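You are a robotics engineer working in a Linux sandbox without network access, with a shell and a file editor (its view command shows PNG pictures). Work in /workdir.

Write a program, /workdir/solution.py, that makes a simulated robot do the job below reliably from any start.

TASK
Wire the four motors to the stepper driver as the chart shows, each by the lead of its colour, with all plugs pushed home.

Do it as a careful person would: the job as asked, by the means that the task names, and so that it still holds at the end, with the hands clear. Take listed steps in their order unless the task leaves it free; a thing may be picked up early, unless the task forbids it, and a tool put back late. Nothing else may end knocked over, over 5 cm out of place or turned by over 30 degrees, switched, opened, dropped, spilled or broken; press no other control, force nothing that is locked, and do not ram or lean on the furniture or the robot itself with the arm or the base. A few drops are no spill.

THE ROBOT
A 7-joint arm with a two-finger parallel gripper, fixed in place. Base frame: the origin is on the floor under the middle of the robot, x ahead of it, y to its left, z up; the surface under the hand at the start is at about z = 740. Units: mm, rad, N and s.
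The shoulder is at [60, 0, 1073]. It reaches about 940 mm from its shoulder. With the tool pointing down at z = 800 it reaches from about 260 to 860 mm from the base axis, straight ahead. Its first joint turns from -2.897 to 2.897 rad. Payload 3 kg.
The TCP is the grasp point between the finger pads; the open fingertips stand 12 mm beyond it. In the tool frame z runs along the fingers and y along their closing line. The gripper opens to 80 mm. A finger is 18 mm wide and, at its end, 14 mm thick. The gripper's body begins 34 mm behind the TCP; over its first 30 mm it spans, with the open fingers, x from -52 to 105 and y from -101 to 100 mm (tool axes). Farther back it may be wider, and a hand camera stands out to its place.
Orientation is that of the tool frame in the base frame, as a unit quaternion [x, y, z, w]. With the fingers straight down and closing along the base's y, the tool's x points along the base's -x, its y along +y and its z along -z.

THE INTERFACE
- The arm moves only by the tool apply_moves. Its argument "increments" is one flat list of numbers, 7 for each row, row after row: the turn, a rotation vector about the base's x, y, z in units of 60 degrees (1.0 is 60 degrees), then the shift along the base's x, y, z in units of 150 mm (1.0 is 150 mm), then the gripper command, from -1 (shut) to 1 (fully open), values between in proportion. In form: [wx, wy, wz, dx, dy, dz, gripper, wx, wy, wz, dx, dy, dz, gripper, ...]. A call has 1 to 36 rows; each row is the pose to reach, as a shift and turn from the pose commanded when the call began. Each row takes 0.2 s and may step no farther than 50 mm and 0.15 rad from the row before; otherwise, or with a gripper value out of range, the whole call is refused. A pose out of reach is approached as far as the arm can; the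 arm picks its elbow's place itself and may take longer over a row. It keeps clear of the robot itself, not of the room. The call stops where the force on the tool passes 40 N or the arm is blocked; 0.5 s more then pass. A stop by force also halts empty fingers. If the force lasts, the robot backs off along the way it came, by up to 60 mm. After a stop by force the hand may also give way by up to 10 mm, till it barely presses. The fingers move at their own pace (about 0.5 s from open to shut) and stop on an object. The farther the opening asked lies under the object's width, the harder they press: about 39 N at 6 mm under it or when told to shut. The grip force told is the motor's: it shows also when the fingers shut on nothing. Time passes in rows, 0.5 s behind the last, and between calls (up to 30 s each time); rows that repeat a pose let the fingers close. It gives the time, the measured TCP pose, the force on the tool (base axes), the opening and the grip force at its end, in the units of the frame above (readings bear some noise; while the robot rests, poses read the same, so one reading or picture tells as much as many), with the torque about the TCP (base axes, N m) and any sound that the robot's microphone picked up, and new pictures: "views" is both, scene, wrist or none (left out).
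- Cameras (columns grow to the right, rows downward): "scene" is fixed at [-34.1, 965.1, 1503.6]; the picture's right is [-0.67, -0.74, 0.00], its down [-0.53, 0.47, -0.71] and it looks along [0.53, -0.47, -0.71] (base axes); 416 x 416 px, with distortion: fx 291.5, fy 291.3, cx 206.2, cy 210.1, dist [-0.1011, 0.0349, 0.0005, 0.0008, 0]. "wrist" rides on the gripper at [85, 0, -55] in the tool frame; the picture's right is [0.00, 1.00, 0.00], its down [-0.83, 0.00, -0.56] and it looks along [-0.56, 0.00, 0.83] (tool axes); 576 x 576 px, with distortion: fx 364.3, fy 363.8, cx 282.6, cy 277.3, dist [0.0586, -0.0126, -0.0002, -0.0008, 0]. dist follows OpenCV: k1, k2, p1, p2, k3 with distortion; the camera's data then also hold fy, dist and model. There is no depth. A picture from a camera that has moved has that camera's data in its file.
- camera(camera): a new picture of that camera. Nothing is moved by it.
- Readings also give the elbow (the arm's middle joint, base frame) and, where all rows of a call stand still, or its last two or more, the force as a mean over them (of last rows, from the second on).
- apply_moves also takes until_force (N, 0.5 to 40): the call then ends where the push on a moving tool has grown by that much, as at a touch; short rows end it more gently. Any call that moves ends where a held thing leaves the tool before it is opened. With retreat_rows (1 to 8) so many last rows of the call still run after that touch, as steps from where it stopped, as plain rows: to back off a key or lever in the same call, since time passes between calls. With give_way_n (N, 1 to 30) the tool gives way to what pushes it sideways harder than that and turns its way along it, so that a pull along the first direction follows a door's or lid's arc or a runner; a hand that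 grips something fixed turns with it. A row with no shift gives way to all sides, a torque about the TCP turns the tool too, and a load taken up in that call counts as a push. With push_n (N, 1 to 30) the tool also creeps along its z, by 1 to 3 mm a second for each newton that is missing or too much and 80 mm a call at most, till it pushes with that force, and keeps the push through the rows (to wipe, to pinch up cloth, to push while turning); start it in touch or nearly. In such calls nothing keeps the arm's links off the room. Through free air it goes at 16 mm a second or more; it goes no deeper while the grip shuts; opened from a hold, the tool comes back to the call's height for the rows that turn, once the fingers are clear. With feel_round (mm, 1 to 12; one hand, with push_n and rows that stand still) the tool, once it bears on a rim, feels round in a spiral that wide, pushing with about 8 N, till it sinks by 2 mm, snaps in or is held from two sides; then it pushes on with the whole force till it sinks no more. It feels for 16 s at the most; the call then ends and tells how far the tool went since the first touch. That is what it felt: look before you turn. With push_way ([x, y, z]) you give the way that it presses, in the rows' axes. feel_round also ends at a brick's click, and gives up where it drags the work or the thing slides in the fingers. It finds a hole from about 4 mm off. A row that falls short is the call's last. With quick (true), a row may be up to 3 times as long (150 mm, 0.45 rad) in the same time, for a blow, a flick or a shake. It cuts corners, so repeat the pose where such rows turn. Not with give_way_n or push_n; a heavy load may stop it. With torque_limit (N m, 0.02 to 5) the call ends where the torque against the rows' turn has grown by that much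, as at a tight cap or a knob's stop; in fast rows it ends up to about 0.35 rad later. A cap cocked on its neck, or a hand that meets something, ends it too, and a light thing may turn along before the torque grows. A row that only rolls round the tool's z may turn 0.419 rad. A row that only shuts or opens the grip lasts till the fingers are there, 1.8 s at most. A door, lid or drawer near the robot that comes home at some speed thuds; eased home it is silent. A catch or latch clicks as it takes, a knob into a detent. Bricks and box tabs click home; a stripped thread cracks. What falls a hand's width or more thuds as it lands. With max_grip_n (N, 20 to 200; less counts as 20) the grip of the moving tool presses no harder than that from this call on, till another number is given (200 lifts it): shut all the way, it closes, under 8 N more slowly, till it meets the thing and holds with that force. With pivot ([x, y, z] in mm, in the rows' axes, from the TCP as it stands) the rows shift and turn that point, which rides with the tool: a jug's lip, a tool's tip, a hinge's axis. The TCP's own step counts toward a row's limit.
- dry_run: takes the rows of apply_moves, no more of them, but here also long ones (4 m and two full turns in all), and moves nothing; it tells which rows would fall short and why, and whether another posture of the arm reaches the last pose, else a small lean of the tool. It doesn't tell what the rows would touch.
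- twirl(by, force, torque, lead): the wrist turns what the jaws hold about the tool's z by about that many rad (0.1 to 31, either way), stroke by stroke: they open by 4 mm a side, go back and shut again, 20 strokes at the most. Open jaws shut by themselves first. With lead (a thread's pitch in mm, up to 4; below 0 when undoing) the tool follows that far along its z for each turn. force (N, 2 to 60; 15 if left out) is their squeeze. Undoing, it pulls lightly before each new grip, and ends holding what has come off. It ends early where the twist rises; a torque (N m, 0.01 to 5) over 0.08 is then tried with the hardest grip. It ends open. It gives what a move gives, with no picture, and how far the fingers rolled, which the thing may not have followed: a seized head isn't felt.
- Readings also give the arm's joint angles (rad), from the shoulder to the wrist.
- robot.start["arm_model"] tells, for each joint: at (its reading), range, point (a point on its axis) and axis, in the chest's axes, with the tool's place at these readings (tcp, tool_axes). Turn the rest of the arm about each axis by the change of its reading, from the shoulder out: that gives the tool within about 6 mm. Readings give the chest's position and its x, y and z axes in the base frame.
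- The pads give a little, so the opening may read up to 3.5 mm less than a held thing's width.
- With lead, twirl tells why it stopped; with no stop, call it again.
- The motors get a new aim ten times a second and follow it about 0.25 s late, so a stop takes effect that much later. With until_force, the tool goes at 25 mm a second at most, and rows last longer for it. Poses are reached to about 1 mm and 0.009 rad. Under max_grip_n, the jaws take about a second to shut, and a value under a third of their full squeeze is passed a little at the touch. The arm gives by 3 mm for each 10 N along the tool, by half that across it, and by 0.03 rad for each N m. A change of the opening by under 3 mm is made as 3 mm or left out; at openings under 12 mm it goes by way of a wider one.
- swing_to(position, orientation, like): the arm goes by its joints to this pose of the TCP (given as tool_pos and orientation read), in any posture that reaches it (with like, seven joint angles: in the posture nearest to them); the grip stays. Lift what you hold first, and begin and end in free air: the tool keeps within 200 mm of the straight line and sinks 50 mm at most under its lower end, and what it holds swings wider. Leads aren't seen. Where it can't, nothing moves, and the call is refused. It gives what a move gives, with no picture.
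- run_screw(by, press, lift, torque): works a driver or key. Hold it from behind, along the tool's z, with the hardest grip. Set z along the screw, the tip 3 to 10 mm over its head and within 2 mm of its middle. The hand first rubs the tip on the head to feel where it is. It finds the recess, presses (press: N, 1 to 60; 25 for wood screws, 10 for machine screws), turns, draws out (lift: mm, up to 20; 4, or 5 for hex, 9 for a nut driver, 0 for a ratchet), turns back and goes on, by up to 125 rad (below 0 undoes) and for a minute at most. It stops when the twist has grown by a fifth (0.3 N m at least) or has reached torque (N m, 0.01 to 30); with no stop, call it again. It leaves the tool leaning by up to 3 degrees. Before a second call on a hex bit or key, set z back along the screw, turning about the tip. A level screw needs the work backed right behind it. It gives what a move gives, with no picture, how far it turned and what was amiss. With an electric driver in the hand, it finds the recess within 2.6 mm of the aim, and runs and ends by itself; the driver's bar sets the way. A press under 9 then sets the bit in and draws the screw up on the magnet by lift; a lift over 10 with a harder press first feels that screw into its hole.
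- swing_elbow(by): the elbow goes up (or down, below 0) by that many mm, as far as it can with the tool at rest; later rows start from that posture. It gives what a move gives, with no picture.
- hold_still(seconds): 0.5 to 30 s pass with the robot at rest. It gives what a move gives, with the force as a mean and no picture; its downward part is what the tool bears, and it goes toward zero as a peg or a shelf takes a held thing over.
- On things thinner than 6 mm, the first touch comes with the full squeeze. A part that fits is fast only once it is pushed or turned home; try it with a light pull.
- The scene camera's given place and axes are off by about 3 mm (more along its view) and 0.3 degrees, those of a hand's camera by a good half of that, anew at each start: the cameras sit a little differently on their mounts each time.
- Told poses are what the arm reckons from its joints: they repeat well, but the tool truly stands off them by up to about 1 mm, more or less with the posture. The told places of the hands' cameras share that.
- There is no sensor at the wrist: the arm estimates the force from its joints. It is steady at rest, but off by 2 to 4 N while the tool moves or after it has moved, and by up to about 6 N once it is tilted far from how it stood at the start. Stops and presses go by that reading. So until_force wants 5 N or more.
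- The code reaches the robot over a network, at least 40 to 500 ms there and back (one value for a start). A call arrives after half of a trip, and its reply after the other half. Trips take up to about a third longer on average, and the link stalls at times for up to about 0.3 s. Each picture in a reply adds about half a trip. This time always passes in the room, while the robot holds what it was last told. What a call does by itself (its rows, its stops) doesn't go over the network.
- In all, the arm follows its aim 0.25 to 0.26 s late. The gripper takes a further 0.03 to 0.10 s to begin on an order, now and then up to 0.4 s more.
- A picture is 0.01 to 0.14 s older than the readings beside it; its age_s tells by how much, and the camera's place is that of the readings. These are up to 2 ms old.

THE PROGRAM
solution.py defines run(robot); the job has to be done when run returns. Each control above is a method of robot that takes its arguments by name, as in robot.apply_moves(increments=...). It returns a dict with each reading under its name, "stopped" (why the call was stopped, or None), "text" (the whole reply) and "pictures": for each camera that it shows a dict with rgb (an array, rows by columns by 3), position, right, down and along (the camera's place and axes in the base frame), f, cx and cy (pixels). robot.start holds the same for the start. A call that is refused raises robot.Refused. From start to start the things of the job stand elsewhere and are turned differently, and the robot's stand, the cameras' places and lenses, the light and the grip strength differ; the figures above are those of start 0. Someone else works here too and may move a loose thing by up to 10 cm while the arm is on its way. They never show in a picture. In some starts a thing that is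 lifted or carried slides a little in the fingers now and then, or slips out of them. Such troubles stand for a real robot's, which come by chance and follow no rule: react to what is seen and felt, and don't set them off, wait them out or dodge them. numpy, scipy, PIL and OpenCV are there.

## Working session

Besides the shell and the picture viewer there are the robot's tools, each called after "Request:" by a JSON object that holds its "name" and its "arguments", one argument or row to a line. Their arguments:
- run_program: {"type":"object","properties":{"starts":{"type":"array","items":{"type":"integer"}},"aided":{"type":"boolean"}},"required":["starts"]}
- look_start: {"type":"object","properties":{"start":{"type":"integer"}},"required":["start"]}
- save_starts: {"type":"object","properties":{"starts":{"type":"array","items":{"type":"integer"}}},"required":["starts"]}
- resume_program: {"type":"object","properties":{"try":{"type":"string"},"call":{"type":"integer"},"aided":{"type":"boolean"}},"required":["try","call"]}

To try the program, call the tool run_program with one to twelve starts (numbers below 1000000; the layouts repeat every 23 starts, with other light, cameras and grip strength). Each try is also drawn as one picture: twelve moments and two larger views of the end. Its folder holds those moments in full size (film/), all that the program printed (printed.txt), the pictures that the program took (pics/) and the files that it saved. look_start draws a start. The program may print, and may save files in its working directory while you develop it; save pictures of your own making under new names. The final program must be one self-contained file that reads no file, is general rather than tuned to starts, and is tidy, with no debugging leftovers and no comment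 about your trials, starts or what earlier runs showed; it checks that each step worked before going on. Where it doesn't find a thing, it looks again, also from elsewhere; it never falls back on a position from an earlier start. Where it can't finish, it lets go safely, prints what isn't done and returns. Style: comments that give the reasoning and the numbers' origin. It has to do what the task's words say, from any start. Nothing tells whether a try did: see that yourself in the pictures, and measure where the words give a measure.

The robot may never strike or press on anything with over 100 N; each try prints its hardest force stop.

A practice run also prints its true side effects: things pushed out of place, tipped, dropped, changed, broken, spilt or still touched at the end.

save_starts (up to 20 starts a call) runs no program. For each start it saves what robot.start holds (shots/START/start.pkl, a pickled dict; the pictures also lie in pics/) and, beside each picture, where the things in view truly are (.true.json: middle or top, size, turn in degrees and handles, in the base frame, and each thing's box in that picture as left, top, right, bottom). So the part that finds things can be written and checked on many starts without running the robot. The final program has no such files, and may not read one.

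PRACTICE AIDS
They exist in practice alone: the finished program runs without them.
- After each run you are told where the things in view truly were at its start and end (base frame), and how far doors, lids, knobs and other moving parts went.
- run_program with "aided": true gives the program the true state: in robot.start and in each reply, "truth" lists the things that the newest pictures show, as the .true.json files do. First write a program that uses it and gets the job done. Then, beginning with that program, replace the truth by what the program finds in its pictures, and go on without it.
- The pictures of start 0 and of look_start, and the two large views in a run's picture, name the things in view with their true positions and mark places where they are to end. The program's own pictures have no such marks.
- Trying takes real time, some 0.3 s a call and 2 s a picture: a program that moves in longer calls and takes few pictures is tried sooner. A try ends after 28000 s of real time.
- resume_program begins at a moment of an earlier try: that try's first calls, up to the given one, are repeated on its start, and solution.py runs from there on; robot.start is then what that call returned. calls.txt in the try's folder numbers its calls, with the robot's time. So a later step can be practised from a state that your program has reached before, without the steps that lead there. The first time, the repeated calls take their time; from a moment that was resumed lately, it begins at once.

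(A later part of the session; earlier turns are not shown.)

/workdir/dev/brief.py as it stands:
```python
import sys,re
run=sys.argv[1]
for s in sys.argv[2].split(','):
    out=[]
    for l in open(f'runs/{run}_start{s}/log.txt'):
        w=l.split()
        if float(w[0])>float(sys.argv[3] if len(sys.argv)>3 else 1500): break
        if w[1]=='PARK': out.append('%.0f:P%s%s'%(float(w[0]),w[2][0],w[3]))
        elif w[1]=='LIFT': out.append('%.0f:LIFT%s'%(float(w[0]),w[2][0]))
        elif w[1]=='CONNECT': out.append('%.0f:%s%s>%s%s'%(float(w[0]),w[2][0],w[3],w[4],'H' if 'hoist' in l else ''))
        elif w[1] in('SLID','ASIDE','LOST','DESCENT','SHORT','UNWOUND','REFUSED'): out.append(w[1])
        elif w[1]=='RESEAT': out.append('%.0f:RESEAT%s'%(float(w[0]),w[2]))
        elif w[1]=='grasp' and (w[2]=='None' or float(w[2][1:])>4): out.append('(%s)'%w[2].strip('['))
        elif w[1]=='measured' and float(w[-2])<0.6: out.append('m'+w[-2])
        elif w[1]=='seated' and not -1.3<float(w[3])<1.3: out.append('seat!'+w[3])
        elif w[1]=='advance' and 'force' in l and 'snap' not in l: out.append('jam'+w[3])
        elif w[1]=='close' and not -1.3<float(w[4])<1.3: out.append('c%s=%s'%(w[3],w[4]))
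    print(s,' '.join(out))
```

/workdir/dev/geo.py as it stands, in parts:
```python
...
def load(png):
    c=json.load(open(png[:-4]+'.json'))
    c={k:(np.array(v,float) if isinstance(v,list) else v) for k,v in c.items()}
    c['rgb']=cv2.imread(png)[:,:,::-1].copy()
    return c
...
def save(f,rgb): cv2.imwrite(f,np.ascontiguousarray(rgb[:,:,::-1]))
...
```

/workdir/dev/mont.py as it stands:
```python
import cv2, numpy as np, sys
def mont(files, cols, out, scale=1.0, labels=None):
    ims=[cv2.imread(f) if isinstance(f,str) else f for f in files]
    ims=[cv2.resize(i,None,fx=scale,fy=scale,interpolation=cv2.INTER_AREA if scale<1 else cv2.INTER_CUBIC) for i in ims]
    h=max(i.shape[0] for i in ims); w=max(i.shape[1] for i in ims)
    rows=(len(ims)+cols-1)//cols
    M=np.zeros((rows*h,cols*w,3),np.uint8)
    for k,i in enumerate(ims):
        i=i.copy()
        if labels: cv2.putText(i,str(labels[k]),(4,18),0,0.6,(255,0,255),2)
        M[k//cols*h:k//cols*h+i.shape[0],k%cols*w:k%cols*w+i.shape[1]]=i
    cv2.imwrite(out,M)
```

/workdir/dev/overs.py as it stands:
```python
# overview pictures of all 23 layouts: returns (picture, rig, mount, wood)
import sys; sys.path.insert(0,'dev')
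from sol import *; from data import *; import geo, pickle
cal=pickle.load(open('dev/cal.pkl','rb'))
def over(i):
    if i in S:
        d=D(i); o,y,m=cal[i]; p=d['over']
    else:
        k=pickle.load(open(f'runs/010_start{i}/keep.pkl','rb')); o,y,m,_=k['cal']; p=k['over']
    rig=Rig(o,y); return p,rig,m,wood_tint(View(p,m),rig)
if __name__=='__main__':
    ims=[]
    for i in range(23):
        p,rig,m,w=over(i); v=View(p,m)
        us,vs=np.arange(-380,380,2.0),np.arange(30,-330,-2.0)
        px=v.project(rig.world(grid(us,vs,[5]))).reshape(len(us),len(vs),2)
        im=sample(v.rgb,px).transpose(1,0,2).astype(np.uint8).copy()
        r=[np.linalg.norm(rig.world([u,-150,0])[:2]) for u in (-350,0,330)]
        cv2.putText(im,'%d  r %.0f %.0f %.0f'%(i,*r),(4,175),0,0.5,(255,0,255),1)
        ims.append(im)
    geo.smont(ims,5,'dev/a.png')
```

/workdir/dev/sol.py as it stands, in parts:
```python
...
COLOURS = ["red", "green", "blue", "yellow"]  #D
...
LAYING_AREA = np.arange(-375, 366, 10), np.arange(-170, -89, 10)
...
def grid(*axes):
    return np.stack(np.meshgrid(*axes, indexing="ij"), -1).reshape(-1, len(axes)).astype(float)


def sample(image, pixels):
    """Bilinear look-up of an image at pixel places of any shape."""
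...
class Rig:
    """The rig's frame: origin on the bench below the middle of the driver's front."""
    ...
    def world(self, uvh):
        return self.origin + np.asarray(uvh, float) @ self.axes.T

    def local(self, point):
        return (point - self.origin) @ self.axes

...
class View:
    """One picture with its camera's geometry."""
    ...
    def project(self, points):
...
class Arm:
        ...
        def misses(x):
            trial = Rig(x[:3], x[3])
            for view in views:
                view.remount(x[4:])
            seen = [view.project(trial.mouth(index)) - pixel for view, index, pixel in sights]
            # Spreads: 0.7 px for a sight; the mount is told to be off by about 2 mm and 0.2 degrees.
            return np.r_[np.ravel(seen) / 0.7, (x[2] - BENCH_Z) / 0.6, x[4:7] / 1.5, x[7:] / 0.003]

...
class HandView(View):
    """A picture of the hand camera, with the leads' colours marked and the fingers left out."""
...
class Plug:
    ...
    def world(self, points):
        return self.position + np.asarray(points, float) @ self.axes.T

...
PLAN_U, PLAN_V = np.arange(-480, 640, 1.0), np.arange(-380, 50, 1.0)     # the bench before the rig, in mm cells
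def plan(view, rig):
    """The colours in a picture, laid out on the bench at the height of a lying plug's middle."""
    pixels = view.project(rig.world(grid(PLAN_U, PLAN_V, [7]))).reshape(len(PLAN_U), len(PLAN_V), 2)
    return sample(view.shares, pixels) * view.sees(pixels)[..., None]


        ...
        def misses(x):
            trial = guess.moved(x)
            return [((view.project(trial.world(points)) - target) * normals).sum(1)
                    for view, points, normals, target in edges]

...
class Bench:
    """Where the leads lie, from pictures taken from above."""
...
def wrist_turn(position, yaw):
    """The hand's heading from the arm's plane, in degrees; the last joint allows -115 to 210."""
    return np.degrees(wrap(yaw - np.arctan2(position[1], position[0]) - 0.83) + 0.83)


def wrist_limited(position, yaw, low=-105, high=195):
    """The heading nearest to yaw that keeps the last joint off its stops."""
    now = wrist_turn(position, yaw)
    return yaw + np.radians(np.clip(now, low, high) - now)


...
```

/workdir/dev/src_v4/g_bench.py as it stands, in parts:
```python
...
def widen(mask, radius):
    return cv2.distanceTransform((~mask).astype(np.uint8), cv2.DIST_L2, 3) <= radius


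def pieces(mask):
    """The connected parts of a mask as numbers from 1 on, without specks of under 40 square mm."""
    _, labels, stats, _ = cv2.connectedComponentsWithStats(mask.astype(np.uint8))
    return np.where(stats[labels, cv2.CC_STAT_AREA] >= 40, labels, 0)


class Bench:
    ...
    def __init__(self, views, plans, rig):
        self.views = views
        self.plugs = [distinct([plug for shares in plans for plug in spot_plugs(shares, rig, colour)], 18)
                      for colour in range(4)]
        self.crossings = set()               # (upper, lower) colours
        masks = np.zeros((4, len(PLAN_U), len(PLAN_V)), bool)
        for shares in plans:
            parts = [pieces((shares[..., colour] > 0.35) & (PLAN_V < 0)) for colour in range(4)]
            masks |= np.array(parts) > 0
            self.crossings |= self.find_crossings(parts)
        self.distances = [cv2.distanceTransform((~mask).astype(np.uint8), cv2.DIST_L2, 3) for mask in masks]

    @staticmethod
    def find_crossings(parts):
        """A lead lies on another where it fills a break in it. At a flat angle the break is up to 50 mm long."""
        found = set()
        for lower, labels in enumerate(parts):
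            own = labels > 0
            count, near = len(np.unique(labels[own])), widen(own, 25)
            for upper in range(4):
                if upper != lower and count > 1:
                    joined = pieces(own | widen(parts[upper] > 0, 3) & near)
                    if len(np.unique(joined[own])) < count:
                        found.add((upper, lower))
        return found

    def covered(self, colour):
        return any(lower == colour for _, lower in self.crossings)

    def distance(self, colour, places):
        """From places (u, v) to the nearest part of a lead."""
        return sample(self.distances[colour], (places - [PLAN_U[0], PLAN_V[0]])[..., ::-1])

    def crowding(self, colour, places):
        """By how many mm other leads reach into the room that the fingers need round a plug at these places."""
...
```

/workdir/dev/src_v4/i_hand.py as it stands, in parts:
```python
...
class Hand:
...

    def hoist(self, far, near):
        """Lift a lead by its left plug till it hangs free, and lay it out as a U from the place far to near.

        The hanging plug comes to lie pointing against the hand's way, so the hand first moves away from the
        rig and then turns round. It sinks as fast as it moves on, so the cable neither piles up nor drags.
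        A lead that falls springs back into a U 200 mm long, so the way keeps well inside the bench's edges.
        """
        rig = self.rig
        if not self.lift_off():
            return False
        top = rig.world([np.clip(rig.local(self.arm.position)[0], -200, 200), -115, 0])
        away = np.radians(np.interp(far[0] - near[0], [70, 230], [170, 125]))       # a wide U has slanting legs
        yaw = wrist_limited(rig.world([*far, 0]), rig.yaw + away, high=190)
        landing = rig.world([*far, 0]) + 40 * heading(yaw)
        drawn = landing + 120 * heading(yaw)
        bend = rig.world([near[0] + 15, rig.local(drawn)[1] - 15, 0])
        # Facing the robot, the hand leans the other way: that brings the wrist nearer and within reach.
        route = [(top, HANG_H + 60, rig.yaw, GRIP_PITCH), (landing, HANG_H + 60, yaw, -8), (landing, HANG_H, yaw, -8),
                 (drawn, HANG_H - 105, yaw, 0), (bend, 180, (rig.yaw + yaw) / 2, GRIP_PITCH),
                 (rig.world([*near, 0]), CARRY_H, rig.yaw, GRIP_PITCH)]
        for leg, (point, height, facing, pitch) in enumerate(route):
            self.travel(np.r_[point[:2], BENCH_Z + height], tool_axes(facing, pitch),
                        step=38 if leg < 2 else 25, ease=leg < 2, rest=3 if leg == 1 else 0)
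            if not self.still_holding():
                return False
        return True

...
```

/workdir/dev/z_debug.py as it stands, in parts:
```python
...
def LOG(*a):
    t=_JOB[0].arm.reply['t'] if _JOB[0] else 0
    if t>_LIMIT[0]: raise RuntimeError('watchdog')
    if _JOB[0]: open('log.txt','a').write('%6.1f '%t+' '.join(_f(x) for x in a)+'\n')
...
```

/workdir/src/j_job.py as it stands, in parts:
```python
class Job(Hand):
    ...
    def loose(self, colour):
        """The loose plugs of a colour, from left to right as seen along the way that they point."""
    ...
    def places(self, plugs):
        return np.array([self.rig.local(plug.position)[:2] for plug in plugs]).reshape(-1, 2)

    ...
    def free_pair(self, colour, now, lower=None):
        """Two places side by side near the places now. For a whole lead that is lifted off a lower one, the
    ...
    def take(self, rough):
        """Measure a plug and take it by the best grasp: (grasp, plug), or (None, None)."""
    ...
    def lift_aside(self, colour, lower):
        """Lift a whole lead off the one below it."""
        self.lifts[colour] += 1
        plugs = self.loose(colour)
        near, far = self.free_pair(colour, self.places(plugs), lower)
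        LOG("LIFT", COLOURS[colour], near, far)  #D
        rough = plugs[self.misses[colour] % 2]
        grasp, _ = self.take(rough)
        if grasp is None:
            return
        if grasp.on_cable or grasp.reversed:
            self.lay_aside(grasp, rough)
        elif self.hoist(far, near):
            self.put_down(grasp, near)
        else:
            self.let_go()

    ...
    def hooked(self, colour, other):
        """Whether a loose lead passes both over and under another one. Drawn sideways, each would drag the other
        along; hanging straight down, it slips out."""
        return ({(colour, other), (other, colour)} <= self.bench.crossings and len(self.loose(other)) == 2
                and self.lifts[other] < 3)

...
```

```bash
cd /workdir && cat dev/maps.py && python dev/maps.py 023 153,202,225,158,181 4 0:8 && python dev/brief.py 023 153,225
```

```text
import sys,glob; sys.path.insert(0,'dev')
from mont import mont
import cv2
run=sys.argv[1]; starts=sys.argv[2].split(','); cols=int(sys.argv[3]) if len(sys.argv)>3 else 5; sel=sys.argv[4] if len(sys.argv)>4 else ':'
fs=[];lab=[]
for s in starts:
    r=eval('sorted(glob.glob(f"runs/{run}_start{s}/map*.png"))[%s]'%sel)+[cv2.resize(cv2.imread(f)[10:],(368,152)) for f in glob.glob(f'runs/{run}_start{s}/top*.png')]
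    if sel=='0:0' : pass
    fs+=r; lab+=[s]+['']*(len(r)-1)
mont(fs,cols,'dev/a.png',1.0,lab)
153 32:Py0 67:Py1 102:r0>0 145:r0>3 187:LIFTb 245:Pb1 281:Pb0 316:g0>1 (5.00) SLID ASIDE 359:g0>1 400:g0>2 445:b0>4 488:b0>6 532:y0>5H UNWOUND 599:y0>7
225 31:Py0 66:Py1 98:r0>0 141:r0>3 182:LIFTb 237:Pb0 UNWOUND 279:g0>1 (8.00) ASIDE 316:g0>1 (13.0) DESCENT 341:g1>2 (5.00) ASIDE 376:g0>1 (4.52) 420:g0>2 SLID ASIDE 462:g0>2 SLID ASIDE 504:g0>2 SLID ASIDE 546:g0>2 588:b0>4 SLID ASIDE 627:b0>4 jam7.34 670:b0>6 713:y0>5H SLID ASIDE 770:y0>5 813:y0>7
```

View /workdir/dev/a.png

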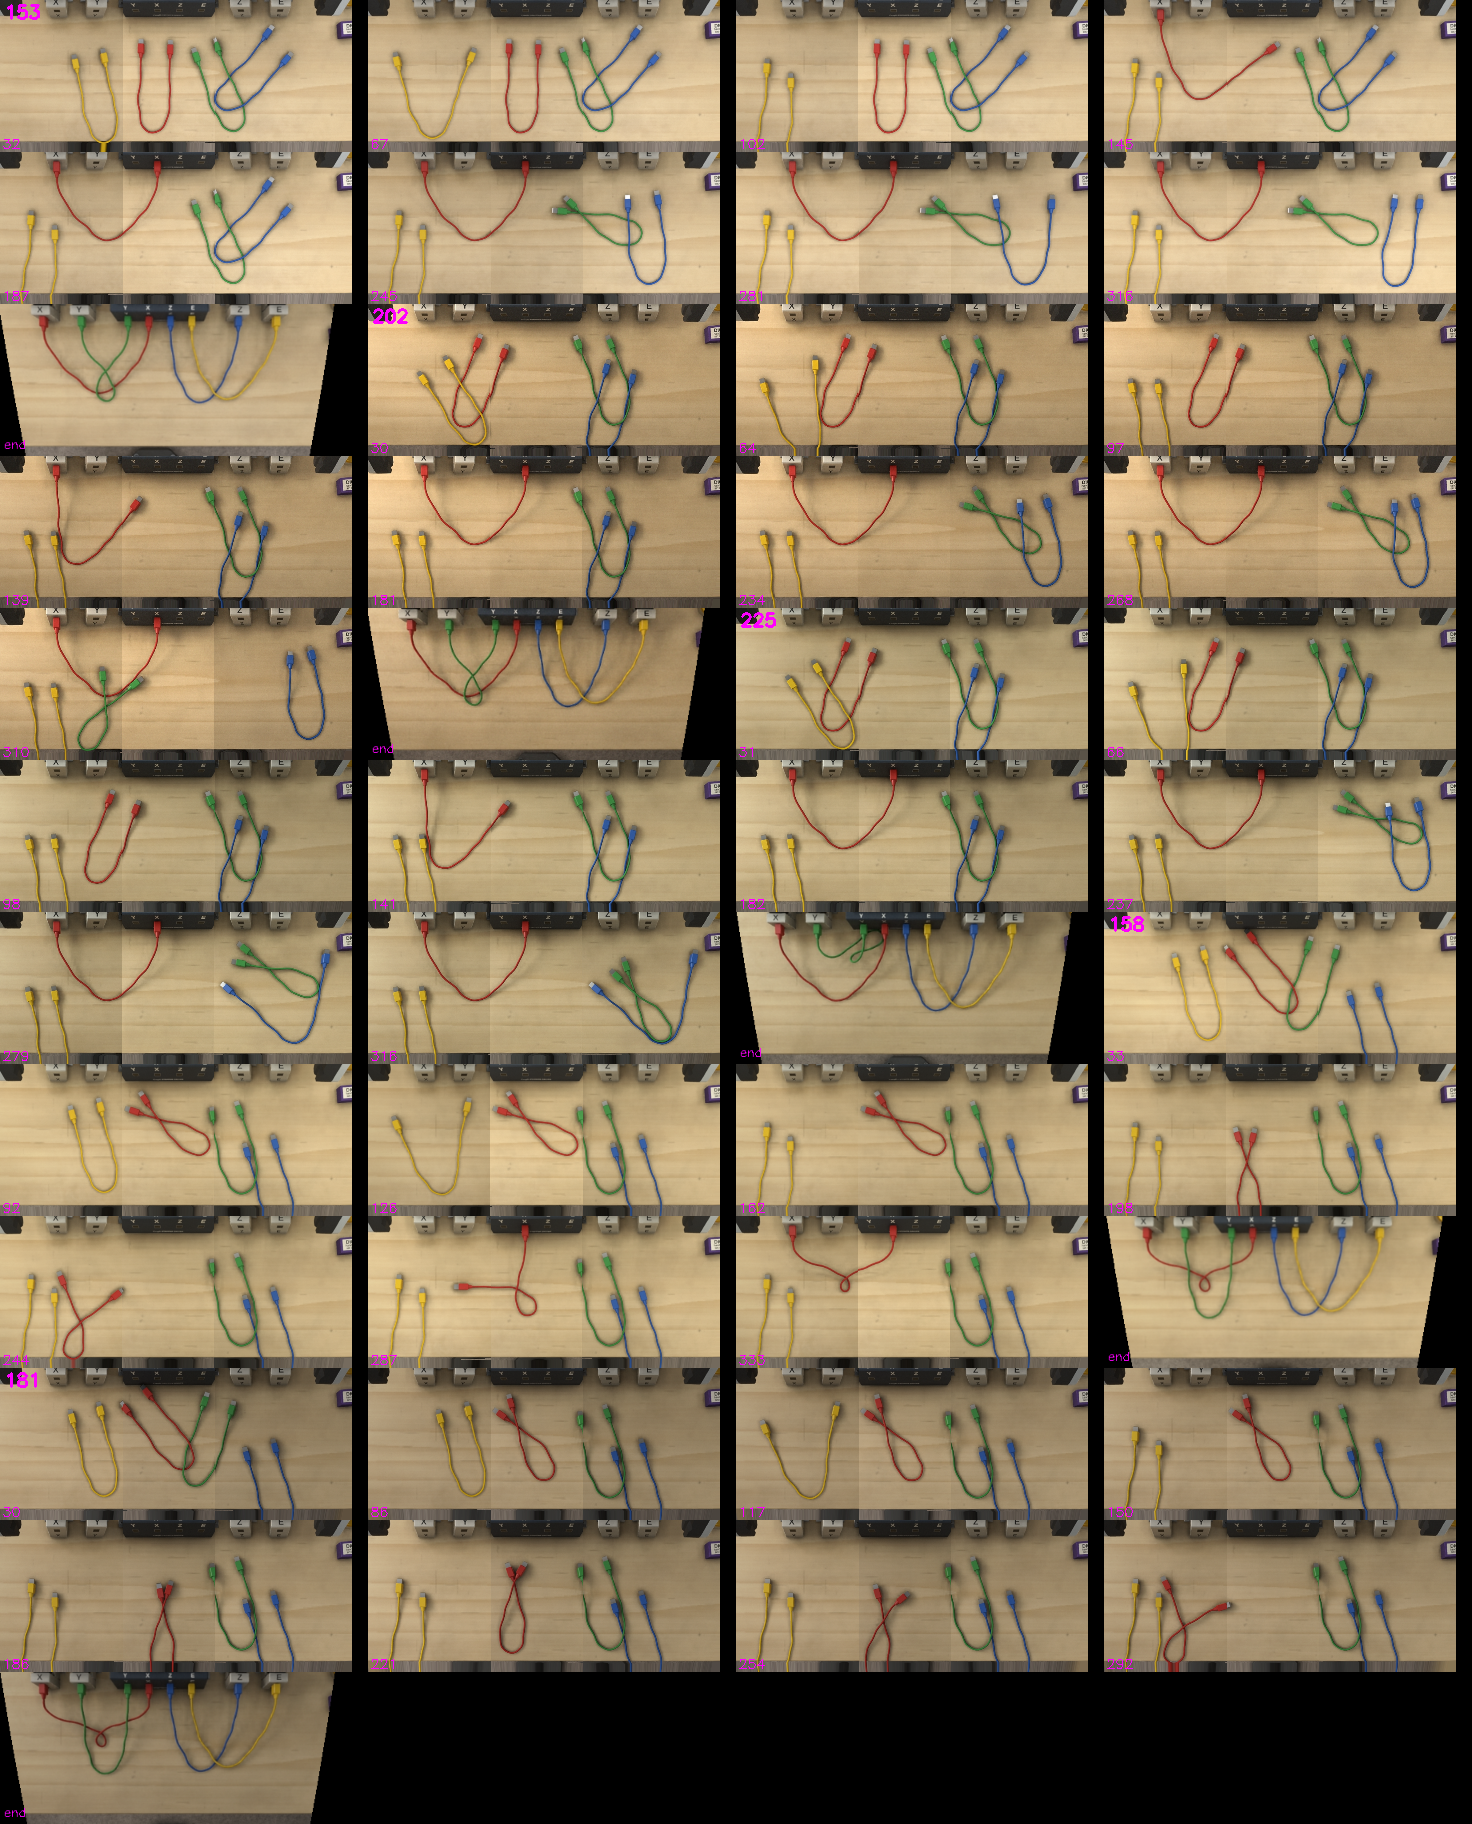

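```bash
cd /workdir && cp -r src dev/src_v5 && python - <<'EOF'
import re
def sub(f,a,b):
    s=open(f).read(); assert s.count(a)==1,(f,a,s.count(a)); open(f,'w').write(s.replace(a,b))
sub('src/g_bench.py','''        self.crossings = set()               # (upper, lower) colours
''','''        self.crossings = {}                  # for (upper, lower) colours: the unbroken stretch that lies on top
''')
sub('src/g_bench.py','''            self.crossings |= self.find_crossings(parts)
''','''            self.add_crossings(parts)
''')
sub('src/g_bench.py','''    @staticmethod
    def find_crossings(parts):
        """A lead lies on another where it fills a break in it. At a flat angle the break is up to 50 mm long."""
        found = set()
        for lower, labels in enumerate(parts):
            own = labels > 0
            count, near = len(np.unique(labels[own])), widen(own, 25)
            for upper in range(4):
                if upper != lower and count > 1:
                    joined = pieces(own | widen(parts[upper] > 0, 3) & near)
                    if len(np.unique(joined[own])) < count:
                        found.add((upper, lower))
        return found

''','''    def add_crossings(self, parts):
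        """A lead lies on another where it fills a break in it. At a flat angle the break is up to 50 mm long."""
        stretches = [(colour, labels == k) for colour, labels in enumerate(parts) for k in np.unique(labels)[1:]]
        for lower, labels in enumerate(parts):
            own = labels > 0
            count, near = len(np.unique(labels[own])), widen(own, 25)
            for upper, stretch in stretches:
                if upper != lower and count > 1:
                    joined = pieces(own | widen(stretch, 3) & near)
                    if len(np.unique(joined[own])) < count:
                        self.crossings[upper, lower] = self.crossings.get((upper, lower), False) | stretch

    def on_top(self, upper, lower, places):
        """Whether the cable runs from plugs at these places (u, v) over the lower lead before it runs under any."""
        return self.read(self.crossings[upper, lower].astype(np.float32), places) > 0.5

''')
sub('src/g_bench.py','''        return sample(self.distances[colour], (places - [PLAN_U[0], PLAN_V[0]])[..., ::-1])
''','''        return self.read(self.distances[colour], places)
''')
sub('src/g_bench.py','''    def covered(self, colour):
''','''    @staticmethod
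    def read(layer, places):
        return sample(layer, (places - [PLAN_U[0], PLAN_V[0]])[..., ::-1])

    def covered(self, colour):
''')
sub('src/i_hand.py','''    def hoist(self, far, near):
        """Lift a lead by its left plug till it hangs free, and lay it out as a U from the place far to near.
''','''    def hoist(self, far, near, side=1):
        """Lift a lead by its left plug (side -1: its right one) till it hangs free, and lay it out as a U from
        the place far to near.
''')
sub('src/i_hand.py','''        away = np.radians(np.interp(far[0] - near[0], [70, 230], [170, 125]))       # a wide U has slanting legs
        yaw = wrist_limited(rig.world([*far, 0]), rig.yaw + away, high=190)
''','''        away = side * np.interp(side * (far[0] - near[0]), [70, 230], [170, 125])       # a wide U has slanting legs
        wrist = wrist_turn(rig.world([*far, 0]), rig.yaw)
        yaw = rig.yaw + np.radians(np.clip(wrist + away, -105, 190) - wrist)
''')
sub('src/i_hand.py','''rig.world([near[0] + 15, rig.local''','''rig.world([near[0] + 15 * side, rig.local''')
sub('src/j_job.py','''        near, far = self.free_pair(colour, self.places(plugs), lower)
        LOG("LIFT", COLOURS[colour], near, far)  #D
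        rough = plugs[self.misses[colour] % 2]
        grasp, _ = self.take(rough)
''','''        near, far = self.free_pair(colour, self.places(plugs), lower)
        # Lifted by an end that runs under the other lead, it would turn that one over.
        k = np.argmax(self.bench.on_top(colour, lower, self.places(plugs))) if self.hooked(lower, colour) else 0
        k = (k + self.misses[colour]) % 2
        if k:                                # this way round, the wrist turns only far enough for a wide U
            near = np.array([max(far[0], LAYING_AREA[0][0] + 230), far[1]])
            far = near - [230, 0]
        LOG("LIFT", COLOURS[colour], k, near, far)  #D
        rough = plugs[k]
        grasp, _ = self.take(rough)
''')
sub('src/j_job.py','''        elif self.hoist(far, near):
''','''        elif self.hoist(far, near, -1 if k else 1):
''')
sub('src/j_job.py','''        """Lift a whole lead off the one below it."""
        self.lifts[colour] += 1
''','''        """Lift a whole lead off the one below it."""
''')
sub('src/j_job.py','''        rough = plugs[k]
        grasp, _ = self.take(rough)
''','''        self.lifts[colour] += 1
        rough = plugs[k]
        grasp, _ = self.take(rough)
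''')
sub('src/j_job.py','''<= self.bench.crossings and len(self.loose(other)) == 2
''','''<= set(self.bench.crossings) and len(self.loose(other)) == 2
''')
EOF
sh dev/build.sh; cat dev/t_cross2.py; cat dev/base.py; cat dev/z_debug.py; ls runs/023_start153 | head -30; ls runs/023_start153/pics | head
```

```text
import sys,time; sys.path.insert(0,'dev')
from overs import *
for i in range(23):
    p,rig,m,w=over(i); sets=[[p]]
    if i in S: d=D(i); sets+=[[d['surveyL'],d['surveyR']]]
    out=[]
    for ps in sets:
        t=time.time(); vs=[HandView(q,m,w,80) for q in ps]; b=Bench(vs,[plan(v,rig) for v in vs],rig)
        out.append(' '.join('rgby'[a]+'>'+'rgby'[c] for a,c in sorted(b.crossings))+' '+''.join(str(len(x)) for x in b.plugs)+' %.1fs'%(time.time()-t))
    print(i,' | '.join(out))
import numpy as np, cv2, pickle
from scipy.spatial.transform import Rotation as Rot
UP=np.array([0,0,1.])
class Arm:
    def __init__(s,robot):
        s.r=robot; s.last=robot.start; s.grip=1.0; s.sync()
    def sync(s):
        s.p=np.array(s.last['tool_pos'],float); s.R=Rot.from_quat(s.last['orientation']).as_matrix()
    def go(s,p=None,R=None,grip=None,step=40,turn=0.12,hold=1,views=None,**kw):
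        p=s.p if p is None else np.array(p,float); R=s.R if R is None else R
        if grip is not None: s.grip=grip
        while True:
            d=p-s.p; w=Rot.from_matrix(R@s.R.T).as_rotvec()
            n=max(1,int(np.ceil(max(np.linalg.norm(d)/step,np.linalg.norm(w)/turn))))
            m=min(n,36-hold)
            fr=[(i+1)/n for i in range(m)]; fr+= [fr[-1]]*(hold if m==n else 0)
            rows=[]
            for f in fr: rows+=list(w*f/(np.pi/3))+list(d*f/150)+[s.grip]
            k=dict(kw)
            if views and m==n: k['views']=views
            s.last=s.r.apply_moves(increments=[float(x) for x in rows],**k)
            if s.last['stopped']:
                print('STOP',s.last['stopped']); s.sync(); return s.last
            s.p=s.p+d*fr[-1]; s.R=Rot.from_rotvec(w*fr[-1]).as_matrix()@s.R
            if m==n: return s.last
def tool(yaw,pitch=0.):
    # fingers down, camera behind, looking along yaw; pitch leans the fingertips forward
    f=np.array([np.cos(yaw),np.sin(yaw),0]); l=np.cross(UP,f)
    z=-UP*np.cos(pitch)+f*np.sin(pitch)
    return np.c_[np.cross(l,z),l,z]

import pickle as _pk, os as _os
_LIMIT=[1300]; _JOB=[None]; _N=[0]; _TILES=[]; _KEEP={}
def _f(x):
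    if isinstance(x,(float,np.floating)): return '%.2f'%x if abs(x)<10 else '%.1f'%x if abs(x)<100 else '%.0f'%x
    if isinstance(x,(list,tuple,np.ndarray)): return '['+' '.join(_f(y) for y in x)+']'
    return str(x)
def LOG(*a):
    t=_JOB[0].arm.reply['t'] if _JOB[0] else 0
    if t>_LIMIT[0]: raise RuntimeError('watchdog')
    if _JOB[0]: open('log.txt','a').write('%6.1f '%t+' '.join(_f(x) for x in a)+'\n')
def KEEP(name,obj):
    if _JOB[0]: _KEEP[name]=obj; _pk.dump(_KEEP,open('keep.pkl','wb'))
def SHOW(name,views,p):
    if not _JOB[0]: return
    for v in views:
        half=70; c=v.project(p.position); x0,y0=np.clip((c-half).astype(int),0,576-2*half)
        im=cv2.resize(np.clip(v.rgb,0,255).astype(np.uint8)[y0:y0+2*half,x0:x0+2*half],None,fx=1.5,fy=1.5,interpolation=cv2.INTER_CUBIC)
        o=outline(v,p)[0]
        for q in (v.project(p.world(o)) if len(o) else []): 
            x,y=((q-[x0,y0]+.5)*1.5).astype(int)
            if 0<=x<210 and 0<=y<210: im[y,x]=255
        cv2.putText(im,'%s %.0f'%(name,_JOB[0].arm.reply['t']),(2,12),0,0.4,(255,0,255),1)
        _TILES.append(im)
    n=len(_TILES); M=np.zeros(((n+7)//8*210,8*210,3),np.uint8)
    for k,im in enumerate(_TILES): M[k//8*210:k//8*210+210,k%8*210:k%8*210+210]=im
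    cv2.imwrite('tiles.jpg',M[:,:,::-1])
def TOP(job,name):
    rig=job.rig; v=View(job.aim_camera(rig.world([30,-190,520]),rig.yaw,-22),job.mount)
    us,vs=np.arange(-400,520,2.0),np.arange(60,-340,-2.0)
    px=v.project(rig.world(grid(us,vs,[5]))).reshape(len(us),len(vs),2)
    im=(sample(v.rgb,px)*v.inside(px)[...,None]).transpose(1,0,2).astype(np.uint8).copy()
    cv2.putText(im,name,(4,190),0,0.5,(255,0,255),1); _N[0]+=1
    cv2.imwrite('top%02d.png'%_N[0],im[:,:,::-1])
def MAP(job):
    rig=job.rig; us,vs=np.arange(-420,460,2.5),np.arange(40,-340,-2.5); P=rig.world(grid(us,vs,[5])).reshape(len(us),len(vs),3)
    im=np.zeros(P.shape,np.float32); best=np.full(P.shape[:2],1e9)
    for v in job.bench.views[:3]:
        px=v.project(P); d=np.abs((P-v.position)@rig.u)+1e4*~v.inside(px); m=d<best; im[m]=sample(v.rgb,px)[m]; best=np.minimum(best,d)
    im=im.transpose(1,0,2).astype(np.uint8).copy(); cv2.putText(im,'%.0f'%job.arm.reply['t'],(2,148),0,0.45,(255,0,255),1); _N[0]+=1
    cv2.imwrite('map%02d.png'%_N[0],im[:,:,::-1])
_pic=Hand.picture
def _picture(self):
    p=_pic(self); t=self.arm.reply['t']
    if _KEEP.get('lastt')!=t: _KEEP['lastt']=t; open('pictimes.txt','a').write('%.1f\n'%t)
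    return p
Hand.picture=_picture
calls.txt
film
film.png
keep.pkl
log.txt
map01.png
map02.png
map03.png
map04.png
map05.png
map06.png
map07.png
map08.png
map09.png
map10.png
map11.png
map12.png
map13.png
map14.png
pics
pictimes.txt
printed.txt
solution.py
tiles.jpg
top15.png
000_scene.json
000_scene.png
000_wrist.json
000_wrist.png
001_wrist.json
001_wrist.png
003_wrist.json
003_wrist.png
004_wrist.json
004_wrist.png
```

```bash
cd /workdir && cat dev/t_cross.py dev/pics.py; grep -h -B3 LIFT runs/023_start*/log.txt | grep -E "LIFT" 
```

```text
import sys; sys.path.insert(0,'dev')
from overs import *
import glob,json
ims=[]
for i,(u0,v0) in [(0,(60,-210)),(1,(90,-250)),(2,(30,-200)),(3,(-30,-220)),(8,(190,-190)),(8,(-200,-190)),(10,(90,-210)),(11,(90,-200)),(12,(-100,-220)),(15,(150,-200)),(16,(170,-220)),(18,(190,-220)),(18,(-170,-220)),(19,(190,-210)),(20,(50,-220)),(22,(140,-220)),(6,(0,-200)),(5,(-120,-240))]:
    p,rig,m,w=over(i); ps=[p]
    if i in S: d=D(i); ps+=[d['surveyL'],d['surveyR']]
    vs=[View(q,m) for q in ps]
    v=min(vs,key=lambda v:np.linalg.norm(v.position-rig.world([u0,v0,0])))
    us,ws=np.arange(u0-75,u0+75,0.5),np.arange(v0+85,v0-85,-0.5)
    px=v.project(rig.world(grid(us,ws,[3]))).reshape(len(us),len(ws),2)
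    im=cv2.remap(v.rgb,px.astype(np.float32),None,cv2.INTER_CUBIC).transpose(1,0,2).clip(0,255).astype(np.uint8).copy()
    cv2.putText(im,'%d'%i,(4,18),0,0.6,(255,0,255),2); ims.append(im)
geo.smont(ims,6,'dev/a.png')
"""pics.py run start t0 t1 [cols scale]: wrist pictures taken between two times (times come from the log's PIC lines or by order)"""
import sys,glob,json,re; sys.path.insert(0,'dev')
from mont import mont
run=f'runs/{sys.argv[1]}_start{sys.argv[2]}'; t0,t1=map(float,sys.argv[3:5])
fs=sorted(glob.glob(run+'/pics/*_wrist.png'))[1:]
import os
if os.path.exists(run+'/pictimes.txt'):
    ts=[float(l) for l in open(run+'/pictimes.txt')]
else:
    T=float(open(run+'/calls.txt').read().split('\n')[-2].split()[1]); N=int(os.path.basename(fs[-1])[:3]); ts=[int(os.path.basename(f)[:3])*T/N for f in fs]
sel=[(f,t) for f,t in zip(fs,ts) if t0<=t<=t1]
print(len(fs),len(ts),len(sel))
mont([f for f,t in sel],int(sys.argv[5]) if len(sys.argv)>5 else 5,sys.argv[7] if len(sys.argv)>7 else 'dev/a.png',float(sys.argv[6]) if len(sys.argv)>6 else 0.55,['%.0f %s'%(t,f[-13:-10]) for f,t in sel])
  31.0 LIFT yellow [269 -90.0] [341 -90.0]
  30.0 LIFT green [99.0 -90.0] [171 -90.0]
  38.2 LIFT green [149 -90.0] [221 -90.0]
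 187.4 LIFT blue [229 -90.0] [301 -90.0]
  32.6 LIFT green [109 -90.0] [181 -90.0]
  30.7 LIFT green [99.0 -90.0] [171 -90.0]
  33.2 LIFT green [149 -90.0] [221 -90.0]
  30.2 LIFT green [109 -90.0] [181 -90.0]
 180.7 LIFT blue [289 -90.0] [361 -90.0]
 182.0 LIFT blue [289 -90.0] [361 -90.0]
 210.8 LIFT blue [289 -90.0] [361 -90.0]
 238.7 LIFT blue [289 -90.0] [361 -90.0]
  29.8 LIFT green [59.0 -90.0] [131 -90.0]
```

```bash
cd /workdir && cat dev/t_slid.py | head -40; cat dev/geo.py | head -40; head -c 600 runs/023_start153/pics/010_wrist.json; cat runs/023_start153/pictimes.txt | head -20; head -14 runs/023_start153/log.txt
```

```text
import sys,time,pickle,glob,json; sys.path.insert(0,'dev')
from sol import *; import geo
def extent(view,colour):
    # rows in which the colour fills the gap between the pads
    x=view.centre[0]; share=view.shares[250:470,int(x)-45:int(x)+46,colour]
    width=(share>0.35).sum(1); full=np.percentile(width,80)
    rows=np.flatnonzero(width>0.78*full)
    return rows[0]+250,rows[-1]+250,full
for run in sorted(glob.glob('runs/010_start*'))+['runs/009_start17']:
    o,y,m,wood=pickle.load(open(run+'/keep.pkl','rb'))['cal']; rig=Rig(o,y)
    fs=sorted(glob.glob(run+'/pics/*wrist.json')); P=[rig.local(np.array(json.load(open(f))['position'])) for f in fs]
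    out=[]
    for k in range(1,len(fs)):
        if 60<P[k][2]<90 and abs(P[k][1]+160)<15 and P[k-1][2]<70:
            vs=[HandView(geo.load(fs[j][:-4]+'png'),m,wood,14) for j in (k-1,k)]
            c=np.argmax(vs[0].shares[360:430,265:300].sum((0,1)))
            a,b=extent(vs[0],c),extent(vs[1],c)
            out.append('%s%s %d/%d'%(COLOURS[c][0],fs[k][-14:-11] if max(abs(b[0]-a[0]),abs(b[1]-a[1]))>3 else '',b[0]-a[0],b[1]-a[1]))
    print(run[9:],' '.join(out))
import cv2, numpy as np, json, pickle, glob, os
def load(png):
    c=json.load(open(png[:-4]+'.json'))
    c={k:(np.array(v,float) if isinstance(v,list) else v) for k,v in c.items()}
    c['rgb']=cv2.imread(png)[:,:,::-1].copy()
    return c
def Rcam(c): 
    R=np.array([c['right'],c['down'],c['along']],float)
    u,_,v=np.linalg.svd(R); return u@v
def project(c,P):
    P=np.asarray(P,float); q=(P-c['position'])@Rcam(c).T
    z=np.maximum(q[...,2],1e-3); x=q[...,0]/z; y=q[...,1]/z
    k1,k2,p1,p2,k3=c.get('dist',np.zeros(5)); r2=np.minimum(x*x+y*y,3)
    d=1+k1*r2+k2*r2*r2+k3*r2**3
    xd=x*d+2*p1*x*y+p2*(r2+2*x*x); yd=y*d+p1*(r2+2*y*y)+2*p2*x*y
    return np.stack([c['f']*xd+c['cx'],c.get('fy',c['f'])*yd+c['cy']],-1)
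def ray(c,uv):
    uv=np.asarray(uv,float).reshape(-1,1,2)
    K=np.array([[c['f'],0,c['cx']],[0,c.get('fy',c['f']),c['cy']],[0,0,1]])
    n=cv2.undistortPoints(uv,K,np.array(c.get('dist',np.zeros(5)),float)).reshape(-1,2)
    d=np.c_[n,np.ones(len(n))]@Rcam(c)
    return d/np.linalg.norm(d,axis=1,keepdims=True)
def onz(c,uv,z):
    d=ray(c,uv); t=(z-c['position'][2])/d[:,2]
    return c['position']+d*t[:,None]
def onplane(c,uv,p0,n):
    d=ray(c,uv); t=((np.array(p0)-c['position'])@n)/(d@n)
    return c['position']+d*t[:,None]
def tri(cs,uvs):
    A=np.zeros((3,3));b=np.zeros(3)
    for c,uv in zip(cs,uvs):
        d=ray(c,uv)[0];M=np.eye(3)-np.outer(d,d);A+=M;b+=M@c['position']
    P=np.linalg.solve(A,b)
    return P,[np.round(project(c,P)-uv,1) for c,uv in zip(cs,uvs)]
def rectify(c,o,a,b,ar,br,res):
    A,B=np.meshgrid(np.arange(ar[0],ar[1],res),np.arange(br[0],br[1],res))
    P=np.array(o,float)+A[...,None]*np.array(a)+B[...,None]*np.array(b)
    uv=project(c,P).astype(np.float32)
    return cv2.remap(c['rgb'],uv[...,0],uv[...,1],cv2.INTER_CUBIC)
def save(f,rgb): cv2.imwrite(f,np.ascontiguousarray(rgb[:,:,::-1]))
{"position": [268.9, 545.9, 880.4], "right": [-0.204, 0.9789, -0.0009], "down": [0.652, 0.1366, 0.7458], "along": [0.7302, 0.1515, -0.6661], "f": 364.3, "cx": 282.6, "cy": 277.3, "fy": 363.8, "dist": [0.0586, -0.0126, -0.0002, -0.0008, 0], "model": "radial", "age_s": 0.033}5.4
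8.3
11.7
13.9
15.9
17.9
20.2
26.6
29.4
32.1
39.1
41.0
46.1
61.9
64.6
67.2
73.5
75.4
80.8
96.7
   8.3 chart [0 1 1 0 2 3 2 3]
   8.3   joints [0.57 0.07 0.15 2.05 0.05 0.59 -0.12]
  20.2 cal 17 [0 1 2 3 4 5 6 7] 0.16 [-0.06 -0.45 0.55] [0.01 0.06 0.12] [570 455 740] 44.9
  20.2   joints [1.71 0.65 -0.61 1.97 0.32 0.50 0.75]
  32.1 scan 3 [inf inf inf inf inf inf inf inf] [g>b b>g] [[r -68 -82 0] [r 4 -84 0] [g 69 -102 18] [g 123 -78 23] [b 247 -42 -36] [b 294 -108 -41] [y -233 -118 12] [y -161 -105 12]]
  32.1 PARK yellow 0 [[-346 -115] [-284 -165]]
  41.0   measured [-232 -119 7.05] 11.8 rise -1.67 roll -0.30 score 1.00 1
  41.0   grasp [0.00 back 3.50 tip 2.05 open 30 twist 0.00 True]
  46.1   hover [0.91 -0.10 0.10] 1.00
  50.9   shut 14.3 35.5 [0.05 -0.55 -0.66]
  59.8   joints [1.80 0.60 -0.50 1.99 0.36 0.46 0.30]
  67.2 scan 3 [inf inf inf inf inf inf inf inf] [g>b b>g] [[r -68 -80 0] [r 3 -84 0] [g 69 -102 18] [g 124 -78 23] [b 247 -43 -36] [b 293 -109 -41] [y -347 -113 12] [y -164 -102 -18]]
  67.2 PARK yellow 1 [[-346 -115] [-284 -165]]
  75.4   measured [-164 -102 7.64] -20.5 rise -1.63 roll 0.01 score 1.00 1
```

```bash
cd /workdir && cat > dev/t_top.py <<'EOF'
import sys,time,pickle,glob,json; sys.path.insert(0,'dev')
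from sol import *; import geo
for run in sorted(sum([glob.glob('runs/%s_start*'%r) for r in sys.argv[1].split(',')],[]),key=lambda r:int(r.split('start')[1])%23):
    o,y,m,wood=pickle.load(open(run+'/keep.pkl','rb'))['cal']; rig=Rig(o,y)
    fs=sorted(glob.glob(run+'/pics/*wrist.json')); P=[rig.local(np.array(json.load(open(f))['position'])) for f in fs]
    ks=[k for k in range(len(fs)) if abs(P[k][2]-330)<4 and abs(P[k][1]+170)<4][:3]
    t=time.time()
    vs=[HandView(geo.load(fs[k][:-4]+'png'),m,wood,80) for k in ks]; b=Bench(vs,[plan(v,rig) for v in vs],rig)
    out=[]
    for a,c in sorted(b.crossings):
        pl=np.array(sorted([tuple(rig.local(p.position)[:2]) for p in b.plugs[a][:2]]))
        out.append('rgby'[a]+'>'+'rgby'[c]+(str(b.on_top(a,c,pl)*1) if (c,a) in b.crossings else ''))
    old=[l for l in open(run+'/log.txt') if ' scan ' in l][0].split('] [')[1]
    print(int(run.split('start')[1])%23,run[5:],' '.join(out),' | old',old,'%.1f'%(time.time()-t))
EOF
python dev/t_top.py 023,022,019
```

```text
0 023_start138 r>g[1 0] g>r[1 0]  | old g>r r>g 3.5
0 023_start161 r>g[1 0] g>r[1 0]  | old g>r r>g 3.4
0 022_start92 r>g[1 0] g>r[1 0]  | old g>r r>g 2.8
0 022_start115 r>g[1 0] g>r[1 0]  | old g>r r>g 3.0
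0 019_start69 r>g[1 0] g>r[1 0]  | old g>r r>g 3.1
1 019_start70 b>g  | old b>g 3.1
2 023_start140 r>g[1 0] g>r[1 0]  | old g>r r>g 3.4
2 023_start163 r>g[1 0] g>r[1 0]  | old g>r r>g 3.3
2 022_start117 r>g[1 0] g>r[1 0]  | old r>g g>r 3.7
2 022_start94 r>g[1 0] g>r[1 0]  | old r>g g>r 3.6
2 019_start71 r>g[1 0] g>r[1 0]  | old g>r r>g 3.5
3 019_start72 r>g  | old r>g 3.5
4 019_start73   | old  2.8
5 019_start74 y>r  | old y>r 3.6
6 023_start98 r>g[0 0] g>r[1 0]  | old g>r r>g 3.2
6 019_start75 r>g[0 0] g>r[1 0]  | old g>r r>g 2.9
11 019_start80 g>r  | old g>r 2.8
12 023_start104 r>y[1 1] y>r[0 1]  | old r>y y>r 3.3
12 019_start81 r>y[1 1] y>r[0 1]  | old r>y y>r 3.2
15 023_start153 g>b[0 1] b>g[0 1]  | old g>b b>g 3.0
15 022_start130 g>b[0 1] b>g[0 1]  | old g>b b>g 3.0
15 022_start107 g>b[0 1] b>g[0 1]  | old g>b b>g 3.0
15 019_start84 g>b[0 1] b>g[0 1]  | old g>b b>g 3.3
18 023_start248 g>b[0 0] b>g[1 1] y>r  | old g>b b>g y>r 3.0
18 023_start202 g>b[0 0] b>g[1 1] y>r  | old g>b b>g y>r 3.0
18 023_start225 g>b[0 0] b>g[1 1] y>r  | old g>b b>g y>r 3.0
18 022_start179 g>b[0 0] b>g[1 1] y>r  | old g>b b>g y>r 3.0
18 022_start133 g>b[0 0] b>g[1 1] y>r  | old g>b b>g y>r 3.0
18 022_start110 g>b[0 0] b>g[1 1] y>r  | old g>b b>g y>r 3.1
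18 022_start156 g>b[0 0] b>g[1 1] y>r  | old g>b b>g y>r 3.0
18 019_start87 g>b[0 0] b>g[1 1] y>r  | old g>b b>g y>r 3.0
20 023_start158 r>g[0 1] g>r[0 1]  | old g>r r>g 3.0
20 023_start181 r>g[0 1] g>r[0 1]  | old g>r r>g 3.3
20 022_start135 r>g[0 1] g>r[0 1]  | old g>r r>g 3.3
20 022_start112 r>g[0 1] g>r[0 1]  | old g>r r>g 3.0
20 019_start89 r>g[0 1] g>r[0 1]  | old g>r r>g 3.0
```

```bash
cd /workdir && cat > dev/t_zoom.py <<'EOF'
import sys,time,pickle,glob,json; sys.path.insert(0,'dev')
from sol import *; import geo
from mont import mont
ims=[]
for run,u0 in (('023_start202',170),('023_start104',-100),('023_start98',20)):
    run='runs/'+run
    o,y,m,wood=pickle.load(open(run+'/keep.pkl','rb'))['cal']; rig=Rig(o,y)
    fs=sorted(glob.glob(run+'/pics/*wrist.json')); P=[rig.local(np.array(json.load(open(f))['position'])) for f in fs]
    ks=[k for k in range(len(fs)) if abs(P[k][2]-330)<4 and abs(P[k][1]+170)<4][:3]
    v=View(geo.load(fs[min(ks,key=lambda k:abs(P[k][0]-u0))][:-4]+'png'),m)
    us,ws=np.arange(u0-130,u0+130,0.55),np.arange(-20,-330,-0.55)
    px=v.project(rig.world(grid(us,ws,[3]))).reshape(len(us),len(ws),2)
    ims.append(cv2.remap(v.rgb,px.astype(np.float32),None,cv2.INTER_CUBIC).transpose(1,0,2).clip(0,255).astype(np.uint8))
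geo.save('dev/b.png',np.concatenate(ims,1))
EOF
python dev/t_zoom.py; python dev/maps.py 023 104,98,248 4 0:7
```

```text
(no output)
```

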